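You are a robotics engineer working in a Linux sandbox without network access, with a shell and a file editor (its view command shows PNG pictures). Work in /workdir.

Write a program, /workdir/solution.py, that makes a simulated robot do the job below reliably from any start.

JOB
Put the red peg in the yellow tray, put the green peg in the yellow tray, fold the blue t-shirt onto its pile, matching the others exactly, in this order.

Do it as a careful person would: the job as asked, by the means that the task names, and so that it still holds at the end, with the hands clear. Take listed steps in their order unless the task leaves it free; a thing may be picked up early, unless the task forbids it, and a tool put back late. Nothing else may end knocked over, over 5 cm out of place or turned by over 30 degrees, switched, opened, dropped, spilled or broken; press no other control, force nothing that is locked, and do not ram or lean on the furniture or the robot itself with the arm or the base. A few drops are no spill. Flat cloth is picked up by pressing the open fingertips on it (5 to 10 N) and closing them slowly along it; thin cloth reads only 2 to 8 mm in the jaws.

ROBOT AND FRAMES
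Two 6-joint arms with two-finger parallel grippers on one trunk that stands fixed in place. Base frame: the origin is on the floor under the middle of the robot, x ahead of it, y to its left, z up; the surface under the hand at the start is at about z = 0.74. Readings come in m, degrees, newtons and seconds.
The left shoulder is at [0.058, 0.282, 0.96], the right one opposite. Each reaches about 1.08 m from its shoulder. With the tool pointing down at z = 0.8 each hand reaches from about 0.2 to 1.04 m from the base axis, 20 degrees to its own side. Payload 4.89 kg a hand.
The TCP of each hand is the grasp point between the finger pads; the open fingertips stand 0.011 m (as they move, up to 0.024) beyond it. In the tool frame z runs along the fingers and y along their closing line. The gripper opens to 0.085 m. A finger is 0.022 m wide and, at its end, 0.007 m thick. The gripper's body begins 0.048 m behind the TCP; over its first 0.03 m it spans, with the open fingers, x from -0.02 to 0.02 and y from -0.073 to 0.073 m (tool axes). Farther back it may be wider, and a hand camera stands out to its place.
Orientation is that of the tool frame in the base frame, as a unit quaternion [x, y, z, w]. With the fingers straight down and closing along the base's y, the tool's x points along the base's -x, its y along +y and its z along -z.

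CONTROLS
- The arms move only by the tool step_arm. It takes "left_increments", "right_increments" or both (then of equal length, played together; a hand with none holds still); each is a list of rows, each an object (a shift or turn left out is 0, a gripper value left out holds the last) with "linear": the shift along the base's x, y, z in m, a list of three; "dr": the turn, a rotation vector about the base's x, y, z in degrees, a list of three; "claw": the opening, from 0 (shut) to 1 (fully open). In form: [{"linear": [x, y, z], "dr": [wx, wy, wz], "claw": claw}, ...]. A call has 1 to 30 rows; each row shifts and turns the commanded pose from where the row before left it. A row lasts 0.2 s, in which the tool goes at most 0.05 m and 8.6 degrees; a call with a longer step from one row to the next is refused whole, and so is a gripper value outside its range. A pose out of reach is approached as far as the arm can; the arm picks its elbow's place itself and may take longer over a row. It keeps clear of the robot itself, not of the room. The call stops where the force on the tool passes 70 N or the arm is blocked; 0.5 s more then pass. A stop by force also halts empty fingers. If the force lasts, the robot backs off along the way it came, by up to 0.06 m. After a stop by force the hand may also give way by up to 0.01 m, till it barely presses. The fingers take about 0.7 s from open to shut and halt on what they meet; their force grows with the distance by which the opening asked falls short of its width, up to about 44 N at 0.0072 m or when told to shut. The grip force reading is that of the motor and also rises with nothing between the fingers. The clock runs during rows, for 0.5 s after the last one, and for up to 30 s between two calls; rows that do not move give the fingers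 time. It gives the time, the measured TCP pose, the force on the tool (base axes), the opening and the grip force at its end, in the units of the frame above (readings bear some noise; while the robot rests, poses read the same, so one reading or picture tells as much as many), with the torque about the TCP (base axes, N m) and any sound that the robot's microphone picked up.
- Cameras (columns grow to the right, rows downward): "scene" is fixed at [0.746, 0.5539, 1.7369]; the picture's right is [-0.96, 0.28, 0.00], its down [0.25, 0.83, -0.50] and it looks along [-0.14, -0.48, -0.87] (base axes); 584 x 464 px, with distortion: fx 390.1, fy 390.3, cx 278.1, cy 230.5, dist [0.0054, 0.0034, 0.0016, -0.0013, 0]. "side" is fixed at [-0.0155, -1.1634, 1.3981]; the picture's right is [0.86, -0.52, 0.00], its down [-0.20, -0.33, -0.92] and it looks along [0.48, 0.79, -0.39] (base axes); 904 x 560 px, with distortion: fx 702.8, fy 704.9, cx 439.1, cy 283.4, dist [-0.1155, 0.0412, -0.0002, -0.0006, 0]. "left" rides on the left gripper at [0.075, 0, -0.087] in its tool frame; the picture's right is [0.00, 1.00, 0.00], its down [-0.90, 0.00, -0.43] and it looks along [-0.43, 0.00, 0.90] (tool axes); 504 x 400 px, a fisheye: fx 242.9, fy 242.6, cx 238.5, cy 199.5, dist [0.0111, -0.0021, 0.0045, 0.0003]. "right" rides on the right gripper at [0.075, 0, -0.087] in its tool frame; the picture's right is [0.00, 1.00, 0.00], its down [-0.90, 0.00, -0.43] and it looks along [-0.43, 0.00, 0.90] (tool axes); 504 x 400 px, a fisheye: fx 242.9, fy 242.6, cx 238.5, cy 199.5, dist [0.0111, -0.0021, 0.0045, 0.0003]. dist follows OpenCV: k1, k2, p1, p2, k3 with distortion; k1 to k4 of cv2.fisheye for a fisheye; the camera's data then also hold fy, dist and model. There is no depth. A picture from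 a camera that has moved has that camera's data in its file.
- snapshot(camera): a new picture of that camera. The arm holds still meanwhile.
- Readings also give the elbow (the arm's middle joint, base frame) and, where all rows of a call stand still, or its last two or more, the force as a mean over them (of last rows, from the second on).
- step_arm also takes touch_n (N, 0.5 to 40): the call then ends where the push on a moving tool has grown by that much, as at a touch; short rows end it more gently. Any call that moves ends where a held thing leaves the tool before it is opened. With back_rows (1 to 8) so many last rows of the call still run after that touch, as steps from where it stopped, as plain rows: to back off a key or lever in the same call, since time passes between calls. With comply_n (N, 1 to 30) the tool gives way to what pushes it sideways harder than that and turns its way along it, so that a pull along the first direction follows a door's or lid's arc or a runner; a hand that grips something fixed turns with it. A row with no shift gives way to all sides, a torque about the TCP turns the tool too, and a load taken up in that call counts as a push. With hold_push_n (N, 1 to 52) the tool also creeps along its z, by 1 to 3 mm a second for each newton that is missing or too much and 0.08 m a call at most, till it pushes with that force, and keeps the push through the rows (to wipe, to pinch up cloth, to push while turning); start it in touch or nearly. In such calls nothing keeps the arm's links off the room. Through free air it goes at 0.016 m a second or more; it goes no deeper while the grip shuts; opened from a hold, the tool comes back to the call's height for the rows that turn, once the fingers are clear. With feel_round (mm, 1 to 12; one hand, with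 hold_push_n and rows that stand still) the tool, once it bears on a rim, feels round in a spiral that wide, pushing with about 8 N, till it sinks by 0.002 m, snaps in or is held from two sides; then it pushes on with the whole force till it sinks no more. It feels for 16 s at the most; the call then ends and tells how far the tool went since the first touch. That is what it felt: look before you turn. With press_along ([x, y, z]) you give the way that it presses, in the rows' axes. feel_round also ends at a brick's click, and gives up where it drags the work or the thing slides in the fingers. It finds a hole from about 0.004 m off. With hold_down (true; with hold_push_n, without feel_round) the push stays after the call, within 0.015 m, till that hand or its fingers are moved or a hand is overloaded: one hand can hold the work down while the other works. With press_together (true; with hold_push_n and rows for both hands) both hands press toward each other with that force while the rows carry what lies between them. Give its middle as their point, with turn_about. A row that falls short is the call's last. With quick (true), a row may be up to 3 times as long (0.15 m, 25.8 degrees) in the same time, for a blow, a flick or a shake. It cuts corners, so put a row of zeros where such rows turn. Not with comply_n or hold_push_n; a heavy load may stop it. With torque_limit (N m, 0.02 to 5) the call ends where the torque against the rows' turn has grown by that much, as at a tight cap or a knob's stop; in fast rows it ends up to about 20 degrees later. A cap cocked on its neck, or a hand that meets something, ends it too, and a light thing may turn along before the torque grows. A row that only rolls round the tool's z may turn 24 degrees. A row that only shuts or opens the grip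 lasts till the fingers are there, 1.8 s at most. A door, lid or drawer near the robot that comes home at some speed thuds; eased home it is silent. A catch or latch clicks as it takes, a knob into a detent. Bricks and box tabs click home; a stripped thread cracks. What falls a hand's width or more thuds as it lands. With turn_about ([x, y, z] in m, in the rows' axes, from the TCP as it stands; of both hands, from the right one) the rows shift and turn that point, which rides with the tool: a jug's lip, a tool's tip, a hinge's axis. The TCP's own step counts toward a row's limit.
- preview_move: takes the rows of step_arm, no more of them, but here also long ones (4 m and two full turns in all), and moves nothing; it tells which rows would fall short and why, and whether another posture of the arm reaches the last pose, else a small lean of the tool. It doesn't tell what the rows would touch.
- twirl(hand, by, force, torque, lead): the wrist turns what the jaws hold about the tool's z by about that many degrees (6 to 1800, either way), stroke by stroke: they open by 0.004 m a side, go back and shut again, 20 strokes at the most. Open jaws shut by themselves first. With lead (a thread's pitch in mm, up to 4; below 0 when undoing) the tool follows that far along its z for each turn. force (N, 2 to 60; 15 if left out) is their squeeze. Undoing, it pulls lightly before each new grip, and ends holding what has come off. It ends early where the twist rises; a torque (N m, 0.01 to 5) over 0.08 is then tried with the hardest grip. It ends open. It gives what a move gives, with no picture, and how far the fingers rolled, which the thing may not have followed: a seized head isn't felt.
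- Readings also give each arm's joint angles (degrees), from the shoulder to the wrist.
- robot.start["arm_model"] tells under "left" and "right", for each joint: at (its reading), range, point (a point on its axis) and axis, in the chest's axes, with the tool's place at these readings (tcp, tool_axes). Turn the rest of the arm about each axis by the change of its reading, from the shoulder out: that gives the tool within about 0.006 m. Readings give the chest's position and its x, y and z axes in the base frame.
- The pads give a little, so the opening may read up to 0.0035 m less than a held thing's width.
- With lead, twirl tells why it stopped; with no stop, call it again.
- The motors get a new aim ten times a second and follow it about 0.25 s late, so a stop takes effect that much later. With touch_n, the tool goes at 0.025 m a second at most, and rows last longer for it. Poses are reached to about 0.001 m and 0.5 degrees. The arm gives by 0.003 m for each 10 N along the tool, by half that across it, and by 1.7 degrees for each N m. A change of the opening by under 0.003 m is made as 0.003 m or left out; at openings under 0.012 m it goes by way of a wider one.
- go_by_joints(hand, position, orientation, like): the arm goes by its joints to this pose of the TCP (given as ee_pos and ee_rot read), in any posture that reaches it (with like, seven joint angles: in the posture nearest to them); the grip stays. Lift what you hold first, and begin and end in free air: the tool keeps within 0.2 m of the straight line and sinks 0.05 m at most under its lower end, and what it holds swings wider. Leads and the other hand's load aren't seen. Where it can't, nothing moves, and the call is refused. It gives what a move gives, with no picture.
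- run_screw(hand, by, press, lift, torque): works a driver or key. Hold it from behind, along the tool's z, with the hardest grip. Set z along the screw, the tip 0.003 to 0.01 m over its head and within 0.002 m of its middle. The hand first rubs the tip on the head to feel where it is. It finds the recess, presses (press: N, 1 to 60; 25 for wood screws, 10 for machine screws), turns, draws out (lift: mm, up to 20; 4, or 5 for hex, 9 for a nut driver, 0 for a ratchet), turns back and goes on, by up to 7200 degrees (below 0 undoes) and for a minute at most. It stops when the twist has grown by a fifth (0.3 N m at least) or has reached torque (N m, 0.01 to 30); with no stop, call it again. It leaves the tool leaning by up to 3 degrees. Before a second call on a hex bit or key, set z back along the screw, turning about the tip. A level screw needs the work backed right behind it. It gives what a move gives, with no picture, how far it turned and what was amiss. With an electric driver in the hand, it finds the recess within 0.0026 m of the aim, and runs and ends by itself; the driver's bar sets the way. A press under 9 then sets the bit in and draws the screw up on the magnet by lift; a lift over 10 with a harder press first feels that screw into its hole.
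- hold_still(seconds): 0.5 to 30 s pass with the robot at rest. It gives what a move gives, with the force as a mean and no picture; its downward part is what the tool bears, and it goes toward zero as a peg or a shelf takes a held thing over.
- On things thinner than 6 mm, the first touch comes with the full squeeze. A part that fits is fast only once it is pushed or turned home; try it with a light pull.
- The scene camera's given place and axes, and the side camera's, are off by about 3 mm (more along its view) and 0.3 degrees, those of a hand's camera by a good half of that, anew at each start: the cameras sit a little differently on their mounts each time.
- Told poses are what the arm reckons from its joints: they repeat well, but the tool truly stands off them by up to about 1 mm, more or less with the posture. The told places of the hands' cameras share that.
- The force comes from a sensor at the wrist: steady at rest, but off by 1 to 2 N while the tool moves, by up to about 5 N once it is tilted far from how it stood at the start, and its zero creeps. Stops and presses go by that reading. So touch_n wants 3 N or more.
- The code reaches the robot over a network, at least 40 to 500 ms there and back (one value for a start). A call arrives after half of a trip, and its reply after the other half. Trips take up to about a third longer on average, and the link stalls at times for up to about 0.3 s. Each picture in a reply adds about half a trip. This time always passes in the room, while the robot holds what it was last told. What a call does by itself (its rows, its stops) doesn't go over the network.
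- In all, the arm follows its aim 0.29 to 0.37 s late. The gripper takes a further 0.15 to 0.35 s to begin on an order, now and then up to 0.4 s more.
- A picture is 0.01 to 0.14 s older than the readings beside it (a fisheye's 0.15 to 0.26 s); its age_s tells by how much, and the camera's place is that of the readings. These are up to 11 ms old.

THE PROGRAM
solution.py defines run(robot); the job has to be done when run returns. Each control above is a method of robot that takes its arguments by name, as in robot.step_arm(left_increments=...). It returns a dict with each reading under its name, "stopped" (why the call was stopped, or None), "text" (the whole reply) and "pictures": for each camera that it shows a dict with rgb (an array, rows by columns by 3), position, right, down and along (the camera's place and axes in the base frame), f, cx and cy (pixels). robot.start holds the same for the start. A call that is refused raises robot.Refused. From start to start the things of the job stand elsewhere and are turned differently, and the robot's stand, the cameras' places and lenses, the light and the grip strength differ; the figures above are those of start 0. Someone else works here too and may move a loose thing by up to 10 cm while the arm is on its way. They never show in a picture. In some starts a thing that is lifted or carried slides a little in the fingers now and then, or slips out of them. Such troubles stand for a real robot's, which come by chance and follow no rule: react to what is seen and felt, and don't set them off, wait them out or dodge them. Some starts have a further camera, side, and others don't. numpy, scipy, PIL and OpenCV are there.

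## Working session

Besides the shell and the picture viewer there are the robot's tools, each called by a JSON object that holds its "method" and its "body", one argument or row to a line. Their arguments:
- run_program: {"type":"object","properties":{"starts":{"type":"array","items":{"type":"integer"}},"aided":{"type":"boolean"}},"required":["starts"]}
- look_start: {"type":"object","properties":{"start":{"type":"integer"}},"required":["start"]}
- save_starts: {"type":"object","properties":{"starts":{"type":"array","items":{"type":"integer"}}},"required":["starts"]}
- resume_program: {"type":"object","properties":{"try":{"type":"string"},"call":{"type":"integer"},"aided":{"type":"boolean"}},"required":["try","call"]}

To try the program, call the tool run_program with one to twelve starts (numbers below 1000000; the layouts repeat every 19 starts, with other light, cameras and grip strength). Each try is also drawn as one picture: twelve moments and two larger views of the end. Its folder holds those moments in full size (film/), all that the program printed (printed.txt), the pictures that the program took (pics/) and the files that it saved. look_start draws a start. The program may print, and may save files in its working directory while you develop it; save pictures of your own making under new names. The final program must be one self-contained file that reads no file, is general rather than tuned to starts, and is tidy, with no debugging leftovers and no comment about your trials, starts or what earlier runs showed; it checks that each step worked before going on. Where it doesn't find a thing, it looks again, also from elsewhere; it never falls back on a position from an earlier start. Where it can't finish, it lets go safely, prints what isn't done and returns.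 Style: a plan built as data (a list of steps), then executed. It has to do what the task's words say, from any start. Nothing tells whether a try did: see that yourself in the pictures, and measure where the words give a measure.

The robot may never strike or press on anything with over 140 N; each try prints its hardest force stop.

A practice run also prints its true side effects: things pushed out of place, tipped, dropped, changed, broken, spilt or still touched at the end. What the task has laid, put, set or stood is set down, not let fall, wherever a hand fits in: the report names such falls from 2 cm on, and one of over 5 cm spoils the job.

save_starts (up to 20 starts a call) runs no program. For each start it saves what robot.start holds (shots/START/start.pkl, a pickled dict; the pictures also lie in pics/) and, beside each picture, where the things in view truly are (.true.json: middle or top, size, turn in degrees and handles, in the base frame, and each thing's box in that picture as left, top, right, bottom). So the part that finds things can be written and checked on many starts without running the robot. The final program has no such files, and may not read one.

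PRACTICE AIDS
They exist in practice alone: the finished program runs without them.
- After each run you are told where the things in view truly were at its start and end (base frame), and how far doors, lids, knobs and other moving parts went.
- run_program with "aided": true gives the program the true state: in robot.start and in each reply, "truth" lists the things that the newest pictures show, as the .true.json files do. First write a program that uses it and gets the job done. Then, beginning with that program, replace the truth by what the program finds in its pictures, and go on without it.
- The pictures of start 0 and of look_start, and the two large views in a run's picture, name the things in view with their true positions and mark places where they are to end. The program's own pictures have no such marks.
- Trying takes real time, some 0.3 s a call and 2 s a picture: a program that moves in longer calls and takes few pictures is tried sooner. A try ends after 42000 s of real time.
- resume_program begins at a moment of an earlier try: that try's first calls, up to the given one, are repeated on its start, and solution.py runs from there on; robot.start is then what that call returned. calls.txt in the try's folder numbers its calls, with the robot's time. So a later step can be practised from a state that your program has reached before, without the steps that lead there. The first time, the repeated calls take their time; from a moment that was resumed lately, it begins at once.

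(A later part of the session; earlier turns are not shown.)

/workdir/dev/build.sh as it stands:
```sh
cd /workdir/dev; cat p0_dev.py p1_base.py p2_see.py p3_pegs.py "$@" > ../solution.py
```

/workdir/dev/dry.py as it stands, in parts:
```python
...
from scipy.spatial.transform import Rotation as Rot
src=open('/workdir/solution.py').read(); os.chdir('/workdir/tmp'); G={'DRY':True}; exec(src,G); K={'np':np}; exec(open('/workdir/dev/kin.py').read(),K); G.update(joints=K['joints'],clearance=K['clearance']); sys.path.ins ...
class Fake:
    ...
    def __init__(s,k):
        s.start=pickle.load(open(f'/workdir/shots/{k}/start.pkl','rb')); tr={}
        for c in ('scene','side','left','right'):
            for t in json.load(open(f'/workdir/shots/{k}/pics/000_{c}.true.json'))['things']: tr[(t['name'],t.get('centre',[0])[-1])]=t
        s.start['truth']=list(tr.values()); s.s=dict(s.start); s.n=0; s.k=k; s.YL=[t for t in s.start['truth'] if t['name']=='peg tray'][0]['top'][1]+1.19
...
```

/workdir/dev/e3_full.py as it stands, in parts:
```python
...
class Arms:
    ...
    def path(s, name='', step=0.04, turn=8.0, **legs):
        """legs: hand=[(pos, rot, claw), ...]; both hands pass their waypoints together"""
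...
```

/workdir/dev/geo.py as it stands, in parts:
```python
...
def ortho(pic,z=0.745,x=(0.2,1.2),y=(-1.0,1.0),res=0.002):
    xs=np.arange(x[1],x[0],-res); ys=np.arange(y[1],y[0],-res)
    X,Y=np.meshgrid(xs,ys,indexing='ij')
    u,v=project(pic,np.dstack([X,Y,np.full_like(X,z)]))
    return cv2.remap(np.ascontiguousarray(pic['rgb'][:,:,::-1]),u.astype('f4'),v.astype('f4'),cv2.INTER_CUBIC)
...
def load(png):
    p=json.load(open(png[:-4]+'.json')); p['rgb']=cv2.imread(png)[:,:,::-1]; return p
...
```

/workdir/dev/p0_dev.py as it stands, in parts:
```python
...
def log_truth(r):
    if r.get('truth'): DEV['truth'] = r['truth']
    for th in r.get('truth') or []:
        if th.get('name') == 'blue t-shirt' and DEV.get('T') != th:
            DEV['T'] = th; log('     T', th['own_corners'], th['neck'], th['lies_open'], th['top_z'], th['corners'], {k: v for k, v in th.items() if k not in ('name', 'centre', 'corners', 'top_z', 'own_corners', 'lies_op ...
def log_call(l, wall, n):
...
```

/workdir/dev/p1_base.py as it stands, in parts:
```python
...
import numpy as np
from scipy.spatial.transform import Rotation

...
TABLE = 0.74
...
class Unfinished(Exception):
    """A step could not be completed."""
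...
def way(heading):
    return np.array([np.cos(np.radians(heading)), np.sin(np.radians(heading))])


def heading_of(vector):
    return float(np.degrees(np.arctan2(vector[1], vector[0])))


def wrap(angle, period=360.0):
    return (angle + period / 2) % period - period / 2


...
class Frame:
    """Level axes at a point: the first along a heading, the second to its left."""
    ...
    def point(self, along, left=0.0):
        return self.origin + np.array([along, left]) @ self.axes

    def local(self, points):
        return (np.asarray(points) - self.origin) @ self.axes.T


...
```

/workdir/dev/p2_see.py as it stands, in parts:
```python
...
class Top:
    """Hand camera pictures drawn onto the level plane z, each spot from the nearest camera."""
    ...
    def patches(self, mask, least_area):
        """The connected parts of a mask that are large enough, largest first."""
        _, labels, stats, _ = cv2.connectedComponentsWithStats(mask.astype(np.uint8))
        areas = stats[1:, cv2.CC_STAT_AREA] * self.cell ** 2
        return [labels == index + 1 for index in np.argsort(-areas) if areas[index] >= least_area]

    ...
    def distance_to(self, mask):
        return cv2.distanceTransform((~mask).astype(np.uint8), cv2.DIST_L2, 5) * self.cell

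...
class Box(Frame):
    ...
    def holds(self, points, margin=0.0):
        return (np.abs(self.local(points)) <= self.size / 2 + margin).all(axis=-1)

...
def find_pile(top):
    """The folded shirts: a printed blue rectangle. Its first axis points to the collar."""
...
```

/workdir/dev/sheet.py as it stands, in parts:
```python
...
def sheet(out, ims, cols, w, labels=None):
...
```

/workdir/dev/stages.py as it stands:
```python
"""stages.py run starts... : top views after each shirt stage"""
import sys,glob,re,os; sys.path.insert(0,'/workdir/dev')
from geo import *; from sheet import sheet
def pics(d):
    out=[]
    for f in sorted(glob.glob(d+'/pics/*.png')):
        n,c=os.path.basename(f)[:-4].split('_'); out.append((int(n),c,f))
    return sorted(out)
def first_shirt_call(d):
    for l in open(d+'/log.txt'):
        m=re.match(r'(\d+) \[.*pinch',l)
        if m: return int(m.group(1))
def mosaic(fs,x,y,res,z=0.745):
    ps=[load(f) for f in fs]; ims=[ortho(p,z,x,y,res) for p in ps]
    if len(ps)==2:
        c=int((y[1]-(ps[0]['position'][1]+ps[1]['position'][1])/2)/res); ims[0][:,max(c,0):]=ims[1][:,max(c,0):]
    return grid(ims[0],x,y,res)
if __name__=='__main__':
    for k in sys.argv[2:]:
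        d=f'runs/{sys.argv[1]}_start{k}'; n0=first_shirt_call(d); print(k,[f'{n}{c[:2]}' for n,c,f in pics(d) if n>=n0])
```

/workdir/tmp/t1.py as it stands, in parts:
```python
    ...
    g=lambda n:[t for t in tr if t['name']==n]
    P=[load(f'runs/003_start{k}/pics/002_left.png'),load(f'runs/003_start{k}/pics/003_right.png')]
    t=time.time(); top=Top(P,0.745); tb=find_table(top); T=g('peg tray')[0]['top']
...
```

```bash
cd /workdir && rm -f tmp/v.png && python3 - <<'E'
import sys; sys.path.insert(0,'dev')
from stages import *
d='runs/009_start0/pics'
ims=[mosaic([f'{d}/{n:03d}_left.png',f'{d}/{n+1:03d}_right.png'],(0.25,1.05),(-0.6,0.7),0.002) for n in (98,107)]
ims+=[cv2.imread(f'{d}/{n}_side.png')[60:430,200:800] for n in ('093','114','117')]
ims+=[cv2.imread(f'runs/009_start7/pics/107_side.png')[60:430,200:800]]
sheet('tmp/v.png',ims,2,680,['D2','D3','hang D2','hang strip','laid','M hang 7'])
E
```

```text
(no output)
```

View /workdir/tmp/v.png

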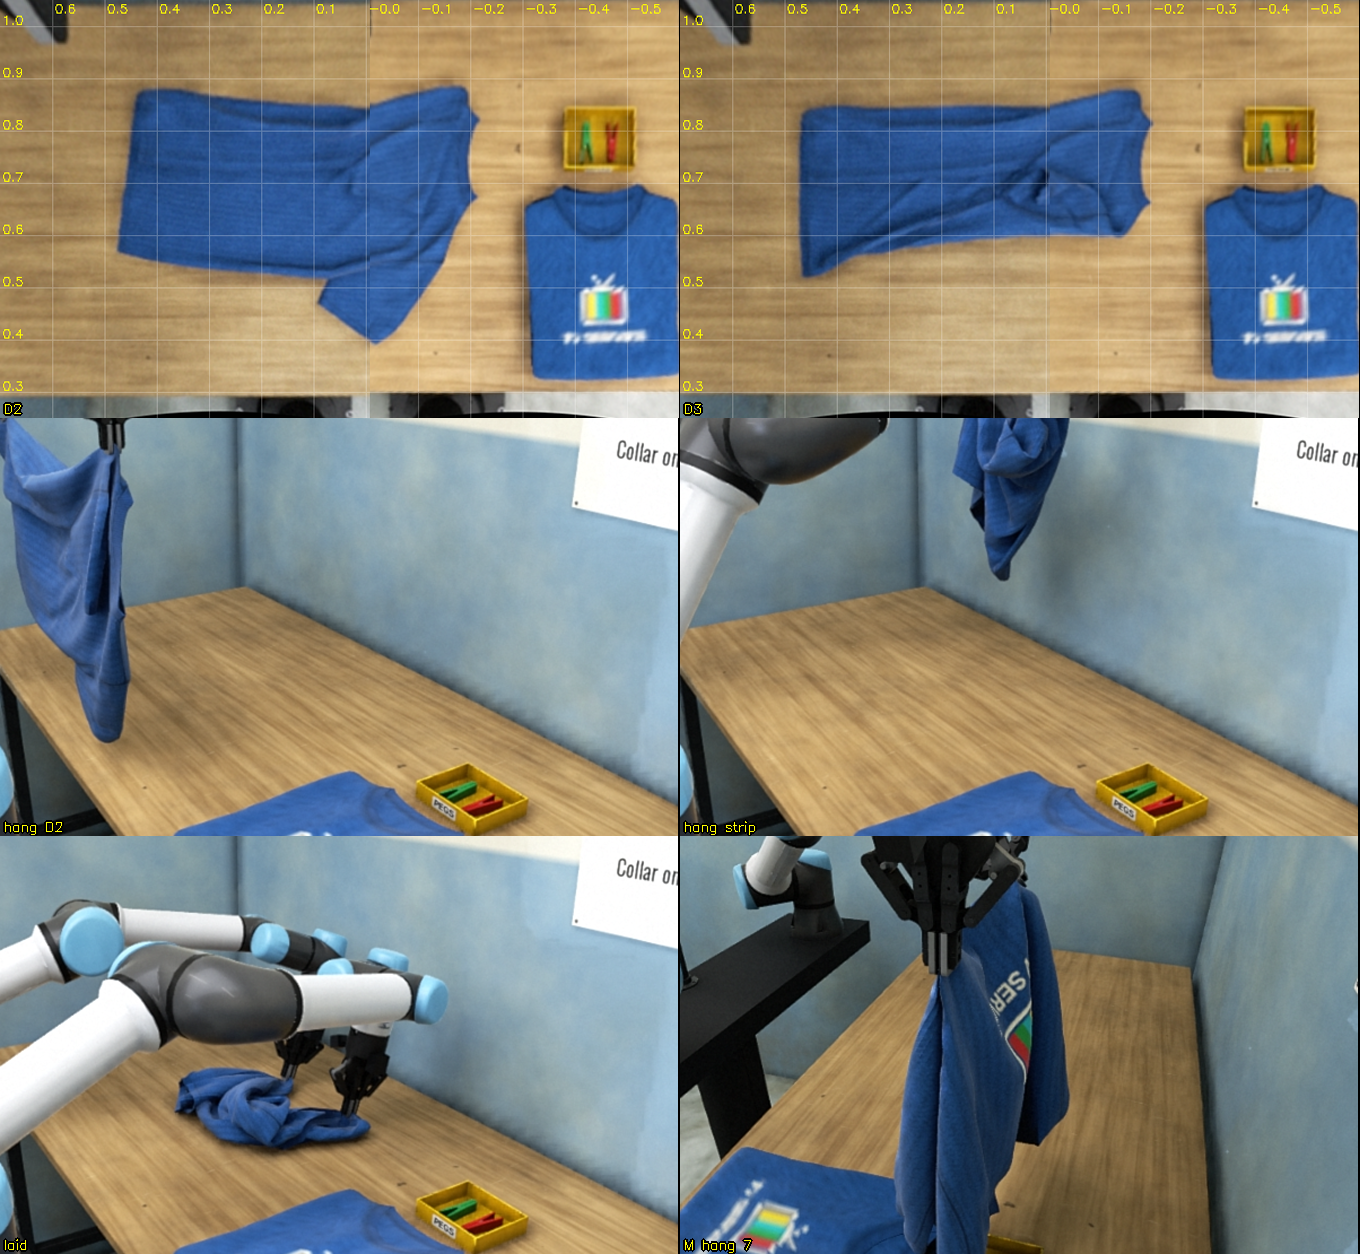

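```bash
cd /workdir && grep -n "" runs/009_start0/log.txt | tail -42 | cut -c1-260; ls runs/009_start0/film | head -40
```

```text
99:     T [[0.373, 0.475, 0.96], [0.357, 0.437, 1.134], [0.32, -0.111, 1.054], [0.374, -0.032, 0.785]] [0.344, -0.186, 1.129] 0.13 1.278 [[0.386, 0.471, 0.995], [0.361, 0.474, 0.965], [0.339, -0.202, 1.052], [0.359, -0.208, 1.207]] 
100:75 [shirt] t=139.0 rows=20 wall=215 stop=None | l [0.881, 0.408, 0.771] Fz 3.1 w 0.0036 ff 15.3 | r [0.88, -0.166, 0.772] Fz 1.5 w 0.0036 ff 14.7
101:     T [[0.593, 0.478, 0.742], [0.753, 0.439, 0.746], [0.665, -0.117, 0.755], [0.41, -0.041, 0.742]] [0.753, -0.191, 0.742] 0.67 0.775 [[0.579, 0.482, 0.742], [0.418, -0.051, 0.744], [0.881, -0.191, 0.749], [0.877, 0.444, 0.741]] 
102:76 [release<shirt] t=140.8 rows=3 wall=87 stop=None | l [0.851, 0.408, 0.834] Fz 0.4 w 0.0304 ff 0.1 | r [0.852, -0.174, 0.835] Fz 0.0 w 0.0296 ff 0.0
103:     T [[0.593, 0.478, 0.742], [0.751, 0.44, 0.746], [0.663, -0.117, 0.755], [0.41, -0.041, 0.742]] [0.748, -0.193, 0.742] 0.68 0.775 [[0.58, 0.482, 0.743], [0.418, -0.051, 0.744], [0.879, -0.191, 0.75], [0.877, 0.441, 0.752]] 
104:77 [overview<look<shirt] t=144.0 rows=12 wall=19 stop=None | l [0.602, 0.279, 1.329] Fz 1.0 w 0.0852 ff 0.1 | r [0.601, -0.297, 1.33] Fz 0.3 w 0.0848 ff 0.0
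105:78 snap left
106:79 snap right
107:   D3 [ 0.8515303  -0.16729495] -90.84635336066374 [-0.63564049 -0.28595062] [-0.13807262 -0.45611955]
108:80 [pinch<shirt] t=148.0 rows=14 wall=10 stop=None | l [0.6, 0.45, 0.801] Fz 0.5 w 0.04 ff 0.0 | r [0.438, 0.009, 0.802] Fz 0.7 w 0.04 ff 0.0
109:81 [pinch<shirt] t=154.8 rows=4 wall=344 stop=None | l [0.601, 0.45, 0.767] Fz 23.1 w 0.004 ff 43.6 | r [0.44, 0.01, 0.767] Fz 11.9 w 0.0044 ff 15.4
110:     T [[0.594, 0.46, 0.74], [0.75, 0.443, 0.746], [0.655, -0.107, 0.755], [0.411, -0.027, 0.748]] [0.737, -0.187, 0.742] 0.66 0.774 [[0.583, 0.468, 0.742], [0.396, -0.01, 0.742], [0.869, -0.191, 0.751], [0.879, 0.442, 0.752]] 
111:82 [shirt] t=157.9 rows=12 wall=118 stop=None | l [0.564, 0.45, 0.772] Fz 0.9 w 0.004 ff 43.7 | r [0.71, 0.006, 0.774] Fz 7.5 w 0.0044 ff 15.6
112:     T [[0.54, 0.458, 0.742], [0.705, 0.459, 0.747], [0.655, -0.102, 0.754], [0.663, 0.017, 0.762]] [0.739, -0.18, 0.742] 0.51 0.78 [[0.832, 0.475, 0.742], [0.534, 0.468, 0.749], [0.611, -0.155, 0.747], [0.871, -0.177, 0.753]] 
113:83 [release<shirt] t=160.6 rows=3 wall=91 stop=None | l [0.577, 0.45, 0.833] Fz -0.9 w 0.03 ff 0.1 | r [0.698, -0.011, 0.834] Fz 0.3 w 0.0304 ff 0.0
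114:     T [[0.538, 0.471, 0.742], [0.704, 0.458, 0.746], [0.654, -0.103, 0.752], [0.662, 0.007, 0.757]] [0.739, -0.179, 0.742] 0.52 0.794 [[0.831, 0.476, 0.742], [0.526, 0.474, 0.746], [0.601, -0.147, 0.749], [0.871, -0.177, 0.753]] 
115:84 [overview<look<shirt] t=163.8 rows=12 wall=24 stop=None | l [0.602, 0.28, 1.328] Fz 0.4 w 0.0852 ff 0.1 | r [0.601, -0.298, 1.329] Fz 0.5 w 0.0852 ff 0.0
116:85 snap left
117:86 snap right
118:   strip Box([0.6998, 0.1376], -90.8, [0.6668, 0.3592])
119:87 [pinch<shirt] t=167.6 rows=13 wall=8 stop=None | l [0.586, 0.224, 0.803] Fz 0.6 w 0.04 ff 0.0 | r [0.812, -0.166, 0.803] Fz 0.9 w 0.0404 ff 0.0
120:88 [pinch<shirt] t=174.3 rows=4 wall=237 stop=None | l [0.585, 0.225, 0.768] Fz 5.2 w 0.0028 ff 8.5 | r [0.813, -0.165, 0.769] Fz 10.6 w 0.004 ff 11.1
121:     T [[0.533, 0.452, 0.742], [0.7, 0.445, 0.746], [0.656, -0.107, 0.753], [0.66, 0.005, 0.758]] [0.744, -0.181, 0.742] 0.52 0.794 [[0.83, 0.464, 0.751], [0.522, 0.454, 0.746], [0.666, -0.203, 0.742], [0.867, -0.187, 0.76]] 
122:89 [shirt] t=179.2 rows=20 wall=157 stop=None | l [0.842, 0.161, 1.409] Fz 0.5 w 0.0024 ff 7.1 | r [0.841, -0.058, 1.409] Fz -0.2 w 0.0036 ff 9.6
123:     T [[0.853, 0.193, 1.161], [0.96, 0.2, 0.914], [0.789, -0.031, 1.27], [0.839, 0.044, 1.201]] [0.847, -0.054, 1.348] 0.12 1.403 [[0.827, 0.205, 1.159], [0.791, -0.085, 1.216], [0.864, -0.11, 1.372], [0.959, 0.219, 0.96]] 
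124:90 snap scene
125:     T [[0.853, 0.195, 1.162], [0.961, 0.202, 0.915], [0.789, -0.031, 1.27], [0.838, 0.044, 1.202]] [0.846, -0.054, 1.348] 0.13 1.403 [[0.825, 0.206, 1.16], [0.79, -0.085, 1.217], [0.864, -0.11, 1.373], [0.96, 0.221, 0.96]] 
126:91 snap side
127:     T [[0.851, 0.195, 1.162], [0.955, 0.199, 0.913], [0.788, -0.031, 1.271], [0.837, 0.045, 1.202]] [0.846, -0.054, 1.348] 0.13 1.403 [[0.824, 0.207, 1.16], [0.789, -0.084, 1.217], [0.864, -0.11, 1.372], [0.957, 0.218, 0.959]] 
128:92 [shirt] t=185.3 rows=24 wall=205 stop=None | l [0.832, 0.161, 0.784] Fz 0.8 w 0.0024 ff 7.2 | r [0.832, -0.058, 0.784] Fz 0.5 w 0.0036 ff 9.9
129:     T [[0.606, 0.192, 0.774], [0.787, 0.235, 0.742], [0.696, -0.059, 0.8], [0.661, 0.045, 0.796]] [0.775, -0.07, 0.761] 0.21 0.825 [[0.795, 0.235, 0.751], [0.621, 0.243, 0.766], [0.632, -0.091, 0.77], [0.83, -0.126, 0.765]] 
130:93 snap scene
131:     T [[0.606, 0.192, 0.774], [0.787, 0.235, 0.742], [0.696, -0.059, 0.799], [0.661, 0.045, 0.796]] [0.775, -0.07, 0.761] 0.21 0.824 [[0.795, 0.235, 0.751], [0.621, 0.243, 0.766], [0.632, -0.091, 0.769], [0.83, -0.126, 0.765]] 
132:94 snap side
133:     T [[0.606, 0.192, 0.774], [0.787, 0.235, 0.742], [0.696, -0.059, 0.8], [0.661, 0.045, 0.796]] [0.775, -0.07, 0.761] 0.21 0.824 [[0.795, 0.235, 0.751], [0.621, 0.243, 0.766], [0.632, -0.091, 0.769], [0.83, -0.125, 0.765]] 
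134:95 [release<shirt] t=187.4 rows=3 wall=64 stop=None | l [0.814, 0.171, 0.848] Fz -0.3 w 0.0304 ff 0.1 | r [0.811, -0.073, 0.848] Fz 0.5 w 0.0296 ff 0.1
135:     T [[0.603, 0.194, 0.769], [0.787, 0.235, 0.742], [0.692, -0.062, 0.798], [0.656, 0.043, 0.79]] [0.771, -0.07, 0.761] 0.21 0.822 [[0.794, 0.235, 0.752], [0.606, 0.232, 0.759], [0.631, -0.092, 0.764], [0.829, -0.128, 0.753]] 
136:96 [overview<shirt] t=190.8 rows=13 wall=9 stop=None | l [0.573, 0.251, 1.33] Fz 0.3 w 0.0852 ff 0.0 | r [0.571, -0.329, 1.33] Fz 0.1 w 0.0852 ff 0.0
137:97 snap left
138:98 snap right
139:99 snap scene
140:100 snap side
00_0s.png
01_20s.png
02_32s.png
03_52s.png
04_71s.png
05_84s.png
06_103s.png
07_116s.png
08_134s.png
09_164s.png
10_179s.png
11_192s.png
```

```bash
cd /workdir && rm -f tmp/v.png && python3 - <<'E'
import sys; sys.path.insert(0,'dev')
from stages import *
ims=[];lab=[]
for k,n in ((1,77),(14,100)):
    d=f'runs/009_start{k}/pics'
    ims.append(mosaic([f'{d}/{n:03d}_left.png',f'{d}/{n+1:03d}_right.png'],(0.3,1.1),(-0.45,0.55),0.0015)); lab.append(f'{k} heap')
for k,n in ((1,100),(14,122)):
    d=f'runs/009_start{k}/pics'
    ims.append(mosaic([f'{d}/{n:03d}_left.png',f'{d}/{n+1:03d}_right.png'],(0.3,1.1),(-0.45,0.55),0.0015)); lab.append(f'{k} D2')
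sheet('tmp/v.png',ims,2,666,lab)
E
grep -h "pinch<" runs/009_start*/log.txt | grep "rows=4" | cut -c1-200 | head -30
```

```text
63 [pinch<shirt] t=109.2 rows=4 wall=349 stop=None | l [0.633, 0.202, 0.767] Fz 9.6 w 0.0032 ff 44.0 | r [0.731, -0.14, 0.766] Fz 10.7 w 0.0036 ff 14.7
71 [pinch<shirt] t=129.9 rows=4 wall=474 stop=None | l [0.362, 0.045, 0.767] Fz 4.1 w 0.0032 ff 14.7 | r [0.818, -0.076, 1.019] Fz -0.1 w 0.0036 ff 14.2
81 [pinch<shirt] t=154.8 rows=4 wall=344 stop=None | l [0.601, 0.45, 0.767] Fz 23.1 w 0.004 ff 43.6 | r [0.44, 0.01, 0.767] Fz 11.9 w 0.0044 ff 15.4
88 [pinch<shirt] t=174.3 rows=4 wall=237 stop=None | l [0.585, 0.225, 0.768] Fz 5.2 w 0.0028 ff 8.5 | r [0.813, -0.165, 0.769] Fz 10.6 w 0.004 ff 11.1
63 [pinch<shirt] t=120.4 rows=4 wall=456 stop=None | l [0.576, 0.241, 0.766] Fz 11.9 w 0.004 ff 15.4 | r [0.583, -0.118, 0.766] Fz 9.4 w 0.0032 ff 44.9
71 [pinch<shirt] t=141.9 rows=4 wall=405 stop=None | l [0.408, 0.012, 0.766] Fz 14.7 w 0.0048 ff 10.7 | r [0.811, -0.041, 1.019] Fz -1.8 w 0.0032 ff 44.4
83 [pinch<shirt] t=170.2 rows=4 wall=346 stop=None | l [0.729, 0.477, 0.767] Fz 12.0 w 0.0032 ff 44.5 | r [0.73, -0.114, 0.766] Fz 11.0 w 0.0048 ff 10.6
95 [pinch<shirt] t=188.9 rows=4 wall=77 stop=None | l [0.716, 0.191, 0.769] Fz 12.0 w 0.0024 ff 44.6 | r [0.463, 0.189, 0.768] Fz 9.4 w 0.002 ff 44.7
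109 [pinch<shirt] t=216.7 rows=4 wall=325 stop=None | l [0.55, 0.152, 1.15] Fz -0.5 w 0.0852 ff 0.0 | r [0.572, -0.506, 0.809] Fz 19.3 w 0.006 ff 7.5
84 [pinch<shirt] t=139.2 rows=4 wall=526 stop=None | l [0.749, 0.018, 0.766] Fz 5.1 w 0.0053 ff 4.5 | r [0.792, -0.338, 0.766] Fz 8.5 w 0.0035 ff 20.5
92 [pinch<shirt] t=155.8 rows=4 wall=222 stop=None | l [0.56, -0.038, 0.768] Fz 11.5 w 0.004 ff 20.8 | r [0.962, -0.12, 1.02] Fz 0.2 w 0.0035 ff 20.6
104 [pinch<shirt] t=177.7 rows=4 wall=175 stop=None | l [0.78, 0.387, 0.767] Fz 9.7 w 0.0045 ff 20.6 | r [0.783, -0.202, 0.766] Fz 9.7 w 0.004 ff 21.1
116 [pinch<shirt] t=195.7 rows=4 wall=100 stop=None | l [0.752, 0.09, 0.769] Fz 12.7 w 0.0067 ff 14.0 | r [0.514, 0.089, 0.769] Fz 15.3 w 0.0053 ff 13.0
130 [pinch<shirt] t=222.9 rows=4 wall=171 stop=None | l [0.547, 0.151, 1.15] Fz -0.3 w 0.0853 ff 0.0 | r [0.661, -0.648, 0.812] Fz 23.9 w 0.0073 ff 14.9
63 [pinch<shirt] t=107.4 rows=4 wall=164 stop=None | l [0.738, 0.136, 0.766] Fz 7.0 w 0.0032 ff 37.6 | r [0.74, -0.221, 0.766] Fz 6.3 w 0.0036 ff 37.8
71 [pinch<shirt] t=124.4 rows=4 wall=237 stop=None | l [0.474, -0.005, 0.766] Fz 9.9 w 0.004 ff 37.8 | r [0.922, -0.121, 1.021] Fz -0.1 w 0.0036 ff 37.8
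83 [pinch<shirt] t=149.4 rows=4 wall=166 stop=None | l [0.792, 0.387, 0.766] Fz 9.3 w 0.0032 ff 37.5 | r [0.802, -0.203, 0.766] Fz 8.3 w 0.0032 ff 37.4
95 [pinch<shirt] t=173.9 rows=4 wall=278 stop=None | l [0.777, 0.087, 0.769] Fz 10.2 w 0.004 ff 38.0 | r [0.538, 0.083, 0.768] Fz 7.9 w 0.004 ff 10.1
109 [pinch<shirt] t=203.7 rows=4 wall=319 stop=None | l [0.549, 0.153, 1.145] Fz 0.6 w 0.0852 ff 0.0 | r [0.603, -0.633, 0.81] Fz 18.6 w 0.0056 ff 7.7
73 [pinch<shirt] t=134.8 rows=4 wall=681 stop=None | l [0.754, 0.188, 0.767] Fz 9.8 w 0.005 ff 7.6 | r [0.734, -0.17, 0.767] Fz 9.8 w 0.0036 ff 25.9
81 [pinch<shirt] t=150.5 rows=4 wall=165 stop=None | l [0.475, 0.036, 0.768] Fz 14.5 w 0.0036 ff 25.5 | r [0.92, -0.102, 1.02] Fz 0.3 w 0.0036 ff 26.0
93 [pinch<shirt] t=178.9 rows=4 wall=351 stop=None | l [0.765, 0.278, 0.767] Fz 11.9 w 0.004 ff 25.7 | r [0.748, -0.145, 0.766] Fz 12.8 w 0.0053 ff 5.3
105 [pinch<shirt] t=201.1 rows=4 wall=284 stop=None | l [0.722, 0.131, 0.768] Fz 13.5 w 0.0069 ff 13.3 | r [0.515, 0.138, 0.769] Fz 16.8 w 0.0063 ff 20.7
51 [pinch<shirt] t=92.2 rows=4 wall=330 stop=None | l [0.652, 0.068, 0.767] Fz 9.8 w 0.0048 ff 8.6 | r [0.692, -0.288, 0.766] Fz 8.4 w 0.0036 ff 33.1
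59 [pinch<shirt] t=113.0 rows=4 wall=396 stop=None | l [0.447, -0.075, 0.767] Fz 9.2 w 0.0048 ff 7.9 | r [0.868, -0.122, 1.021] Fz -1.9 w 0.0036 ff 33.0
71 [pinch<shirt] t=141.2 rows=4 wall=321 stop=None | l [0.696, 0.365, 0.767] Fz 11.1 w 0.0044 ff 7.3 | r [0.7, -0.229, 0.766] Fz 10.0 w 0.004 ff 33.1
83 [pinch<shirt] t=163.9 rows=4 wall=308 stop=None | l [0.67, 0.078, 0.768] Fz 13.3 w 0.0044 ff 32.6 | r [0.427, 0.075, 0.767] Fz 13.6 w 0.0044 ff 4.5
```

View /workdir/tmp/v.png

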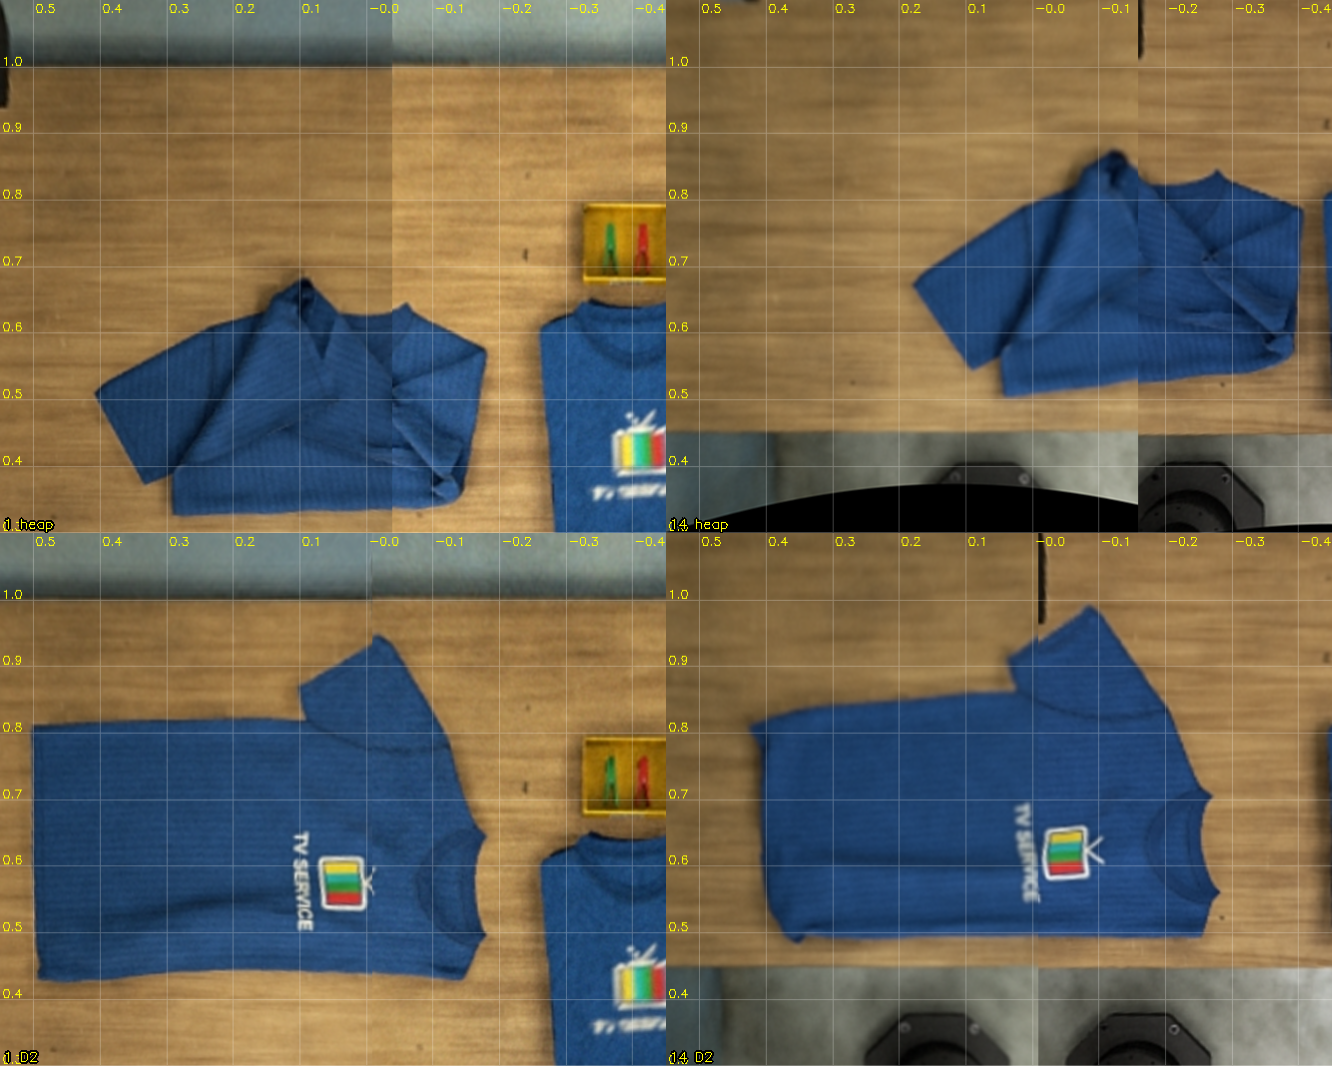

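```bash
cd /workdir && ls runs/003_start0/pics runs/003_start1/pics | tr '\n' ' '; rm -f tmp/v.png && python3 - <<'E'
import sys,glob; sys.path.insert(0,'dev')
from stages import *
ims=[];lab=[]
d='runs/003_start0/pics'
for f in sorted(glob.glob(d+'/*right.png')):
    p=load(f); print(f,np.round(p['position'],3))
    im=ortho(p,0.772,(0.28,0.76),(-0.66,-0.22),0.001)
    for c,yaw,col in (((.514,-.444),2,(0,0,255)),((.532,-.449),-1,(0,255,0))):
        a=np.radians(yaw); R=np.array([[np.cos(a),-np.sin(a)],[np.sin(a),np.cos(a)]])
        P=np.array([[1,1],[1,-1],[-1,-1],[-1,1]])*[.186,.143]@R.T+c
        cv2.polylines(im,[np.c_[(-.22-P[:,1])/.001,(.76-P[:,0])/.001].astype('i4')],True,col,1)
    ims.append(im); lab.append(f[-14:])
ims.append(cv2.imread('shots/7/pics/000_side.png')[300:560,0:420] if 1 else 0); lab.append('side')
sheet('tmp/v.png',ims,3,440,lab)
E
```

```text
runs/003_start1/pics: 000_left.json 000_left.png 000_right.json 000_right.png 000_scene.json 000_scene.png 000_side.json 000_side.png 002_left.json 002_left.png 003_right.json 003_right.png 006_left.json 006_left.png 007_right.json 007_right.png ls: cannot access 'runs/003_start0/pics': No such file or directory
```

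View /workdir/tmp/v.png

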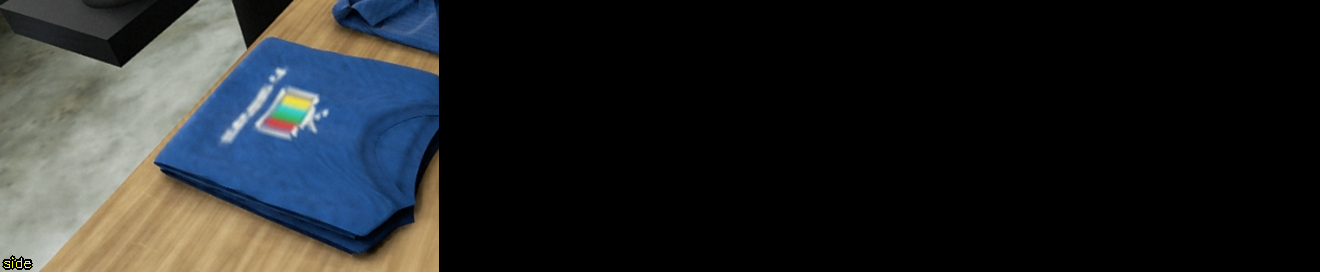

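```bash
cd /workdir && rm -f tmp/v.png && python3 - <<'E'
import sys,glob; sys.path.insert(0,'dev')
from stages import *
ims=[];lab=[]
d='runs/003_start1/pics'
for f in [d+'/003_right.png',d+'/007_right.png',d+'/000_scene.png',d+'/000_side.png']:
    p=load(f); print(f,np.round(p['position'],3))
    im=ortho(p,0.775,(0.24,0.72),(-0.63,-0.19),0.001)
    for c,yaw,col in (((.471,-.409),3,(0,0,255)),((.488,-.413),1,(0,255,0))):
        a=np.radians(yaw); R=np.array([[np.cos(a),-np.sin(a)],[np.sin(a),np.cos(a)]])
        P=np.array([[1,1],[1,-1],[-1,-1],[-1,1]])*[.186,.143]@R.T+c
        cv2.polylines(im,[np.c_[(-.19-P[:,1])/.001,(.72-P[:,0])/.001].astype('i4')],True,col,1)
    ims.append(im); lab.append(f[-14:])
sheet('tmp/v.png',ims,4,400,lab)
E
```

```text
runs/003_start1/pics/003_right.png [ 0.525 -0.401  1.336]
runs/003_start1/pics/007_right.png [ 0.545 -0.48   1.106]
runs/003_start1/pics/000_scene.png [ 0.225 -0.534  1.729]
runs/003_start1/pics/000_side.png [ 0.412 -0.896  1.287]
```

View /workdir/tmp/v.png

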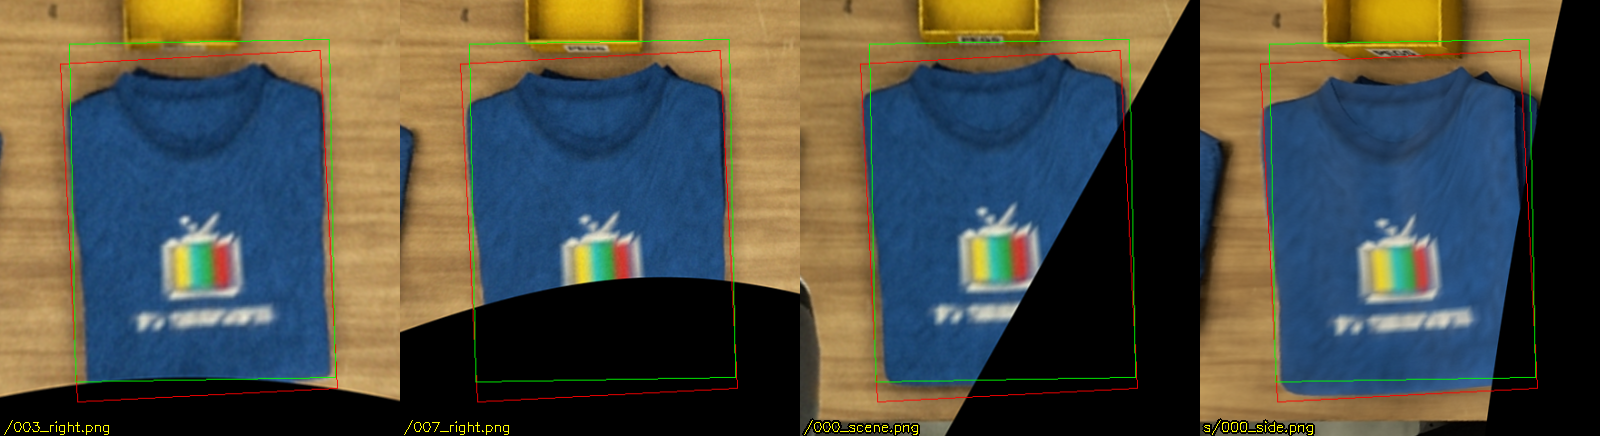

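```bash
cd /workdir
cat > dev/p2b_shape.py <<'E'
# ---------------------------------------------------------------- the shape of a t-shirt

# Half the upper outline of the spread shirt, from the middle of the neckline to the lower end of
# the cuff, as (toward the collar, sideways).
UPPER_OUTLINE = np.array([(0.0, 0.0), (0.003, 0.035), (0.012, 0.06), (0.025, 0.077),
                          (-0.045, 0.206), (-0.158, 0.371), (-0.284, 0.289)])
NECK_TIP = UPPER_OUTLINE[3]
TO_FOLD, TO_SHOULDER, TO_CUFF = 0.135, 0.22, 0.57  # lengths along that outline
HEM, HALF_BODY, HALF_SPAN = 0.647, 0.235, 0.371


def upper_outline(left, right):
    """Points of the outline this far to both sides of the neckline, and points just inside them."""
    corners = np.vstack([UPPER_OUTLINE[:0:-1] * [1, -1], UPPER_OUTLINE])
    run = np.append(0, np.cumsum(np.linalg.norm(np.diff(corners, axis=0), axis=1)))
    stations = run[-1] / 2 + np.arange(-right, left, 0.007)
    points = np.column_stack([np.interp(stations, run, column) for column in corners.T])
    inward = np.gradient(points, axis=0)[:, ::-1] * [-1, 1]
    return points, points + 0.015 * inward / np.linalg.norm(inward, axis=1, keepdims=True)


class Shape:
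    """The part of a top view that the loose shirt covers."""

    def __init__(self, top, mask):
        self.top, self.mask = top, mask
        self.points, self.outline = top.xy[mask], top.outline(mask)
        self.area = mask.sum() * top.cell ** 2
        self.depth = top.distance_to(~mask) - top.distance_to(mask)

    def depth_at(self, points):
        index = (np.moveaxis(points, -1, 0).T - self.top.low).T / self.top.cell
        return map_coordinates(self.depth, index, order=1, mode="nearest")

    def collar(self, left, right, headings=range(0, 360, 4)):
        """The frame at the neckline, pointing away from the hem, and the share of the outline that fits."""
        edge, inside = upper_outline(left, right)
        weights = np.where(np.abs(edge[:, 1]) < 0.11, 2.0, 1.0)

        def misfit(origins, heading, limit):
            axes = Frame((0, 0), heading).axes
            off = np.minimum(np.abs(self.depth_at(origins[..., None, :] + edge @ axes)) / limit, 1)
            outside = self.depth_at(origins[..., None, :] + inside @ axes) < 0
            return np.maximum(off ** 2, outside) @ weights / weights.sum()

        guesses = []
        for heading in headings:
            tips = np.array([NECK_TIP, NECK_TIP * [1, -1]]) @ Frame((0, 0), heading).axes
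            origins = (self.outline[::3, None] - tips).reshape(-1, 2)
            scores = misfit(origins, heading, 0.014)
            guesses.append((scores.min(), *origins[scores.argmin()], heading))
        guess = np.array(min(guesses)[1:])
        best = minimize(lambda pose: misfit(pose[:2], pose[2], 0.009), guess, method="Nelder-Mead",
                        options={"initial_simplex": guess + np.vstack([np.zeros(3), np.diag([0.005, 0.005, 2])])})
        return Frame(best.x[:2], wrap(best.x[2])), 1 - best.fun

    def side(self, frame, start, end, sign):
        """The straight edge to the left (sign 1) or right (-1) of a frame, between two places along it."""
        outline = frame.local(self.outline)
        stations = np.linspace(start, end, 15)
        offsets = [sign * np.max(sign * outline[np.abs(outline[:, 0] - along) < 0.006, 1], initial=-1.0)
                   for along in stations]
        slope, offset = theilslopes(offsets, stations, method="joint")[:2]
        return Frame(frame.point(0, offset), frame.heading + np.degrees(np.arctan(slope)))

    def ends(self, frame, left=0.0):
        """From where to where the cloth reaches along a line parallel to the frame's first axis."""
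        along = np.arange(-1, 1, 0.001)
        covered = along[self.depth_at(frame.point(0, left) + along[:, None] * frame.axes[0]) > 0]
        if not covered.size:
            raise Unfinished("the shirt does not lie as expected")
        return covered.min(), covered.max()

    def farthest(self, heading):
        return self.outline[np.argmax(self.outline @ way(heading))]


E
sed -i 's/^from scipy.spatial.transform import Rotation/from scipy.ndimage import map_coordinates\nfrom scipy.optimize import minimize\nfrom scipy.spatial.transform import Rotation\nfrom scipy.stats import theilslopes/' dev/p1_base.py
python3 -c "import scipy; print(scipy.__version__)"
cat > tmp/t_collar.py <<'E'
import sys,glob,json,time,os; sys.path.insert(0,'/workdir/dev')
from geo import load, ortho; from sheet import sheet
exec(''.join(open('/workdir/dev/'+f).read() for f in ('p0_dev.py','p1_base.py','p2_see.py','p2b_shape.py')))
def shape(fs):
    ps=[load(f) for f in fs]; top=Top(ps,TABLE+0.003); pile=find_pile(Top(ps,.767))
    m=top.cloth if pile is None else top.cloth&~pile.holds(top.xy,0.02)
    return Shape(top,top.patches(m,0.02)[0])
def draw(sh,fr,l,r):
    im=np.ascontiguousarray(sh.top.rgb[...,::-1]).copy(); e,_=upper_outline(l,r)
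    for p in fr.origin+e@fr.axes:
        i=np.round((p-sh.top.low)/sh.top.cell).astype(int); im[i[0],i[1]]=(0,255,255)
    return im[::-1,::-1][60:440,160:600]
if __name__=='__main__':
  ims=[];lab=[]
  for d in sorted(glob.glob('/workdir/runs/003_start*')):
    k=d.split('start')[1]; sh=shape([d+'/pics/002_left.png',d+'/pics/003_right.png']); t=time.time(); fr,fit=sh.collar(TO_CUFF,TO_CUFF); t=time.time()-t
    T=[t_ for c in ('scene','side','left','right') if os.path.exists(f'/workdir/shots/{k}/pics/000_{c}.true.json') for t_ in json.load(open(f'/workdir/shots/{k}/pics/000_{c}.true.json'))['things'] if t_['name']=='blue t-shirt'][0]
    N=np.array(T['neck'][:2]); tf=Frame(N,heading_of(np.array(T['own_corners'][3][:2])-N)-109.7)
    other=sh.collar(TO_CUFF,TO_CUFF,[h for h in range(0,360,4) if abs(wrap(h-fr.heading))>25])[1]
    print(k,tf.local(fr.origin).round(3),round(fr.heading-tf.heading,1),round(fit,2),round(other,2),round(t,1)); ims.append(draw(sh,fr,TO_CUFF,TO_CUFF)); lab.append(k)
  for k,n in ((1,100),(14,122),(7,83),(1,113),(14,135),(7,97)):
    d=f'/workdir/runs/009_start{k}/pics'; sh=shape([f'{d}/{n:03d}_left.png',f'{d}/{n+1:03d}_right.png']); l=TO_SHOULDER if n in(100,122,83) else TO_FOLD
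    fr,fit=sh.collar(l,TO_FOLD); print(k,n,fr.origin.round(3),round(fr.heading,1),round(fit,2),np.round(sh.ends(fr,0.077),3),np.round(sh.ends(fr,-0.077),3),np.round(sh.ends(fr,0),3),round(sh.area,3)); ims.append(draw(sh,fr,l,TO_FOLD)); lab.append(f'{k} {n}')
  sheet('/workdir/tmp/v.png',ims[:2]+ims[12:],4,440,lab[:2]+lab[12:])
E
rm -f tmp/v.png; python3 tmp/t_collar.py
```

```text
1.16.1
1 [-0.007 -0.003] -3.1 0.53 0.35 0.6
14 [-0.008 -0.004] -3.8 0.51 0.36 0.5
17 [-0.007 -0.004] -3.3 0.53 0.33 0.5
18 [-0.008 -0.004] -3.0 0.53 0.33 0.5
2 [-0.003  0.001] -2.7 0.53 0.31 0.5
3 [-0.005 -0.003] -3.1 0.53 0.32 0.5
4 [-0.007 -0.006] -3.4 0.52 0.33 0.5
5 [-0.006 -0.002] -2.7 0.53 0.32 0.5
6 [-0.007 -0.003] -4.6 0.52 0.31 0.5
7 [-0.004 -0.002] -2.8 0.54 0.3 0.5
8 [-0.007 -0.002] -3.0 0.53 0.29 0.5
9 [-0.008 -0.005] -3.8 0.54 0.34 0.5
1 100 [ 0.577 -0.157] -91.5 0.64 [-0.658  0.007] [-0.651  0.018] [-0.656  0.001] 0.26
14 122 [ 0.635 -0.25 ] -86.5 0.71 [-0.653  0.01 ] [-0.639  0.021] [-0.655  0.   ] 0.247
7 83 [ 0.544 -0.267] -91.4 0.71 [-0.655  0.011] [-0.649  0.02 ] [-0.651  0.001] 0.261
1 113 [ 0.637 -0.419] 7.0 0.71 [-0.348  0.021] [-0.355 -0.005] [-0.352  0.002] 0.099
14 135 [ 0.829 -0.596] 7.2 0.71 [-0.343  0.019] [-0.355 -0.003] [-0.352  0.002] 0.1
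7 97 [ 0.735 -0.583] 4.5 0.7 [-0.346  0.019] [-0.353 -0.003] [-0.352  0.   ] 0.1
```

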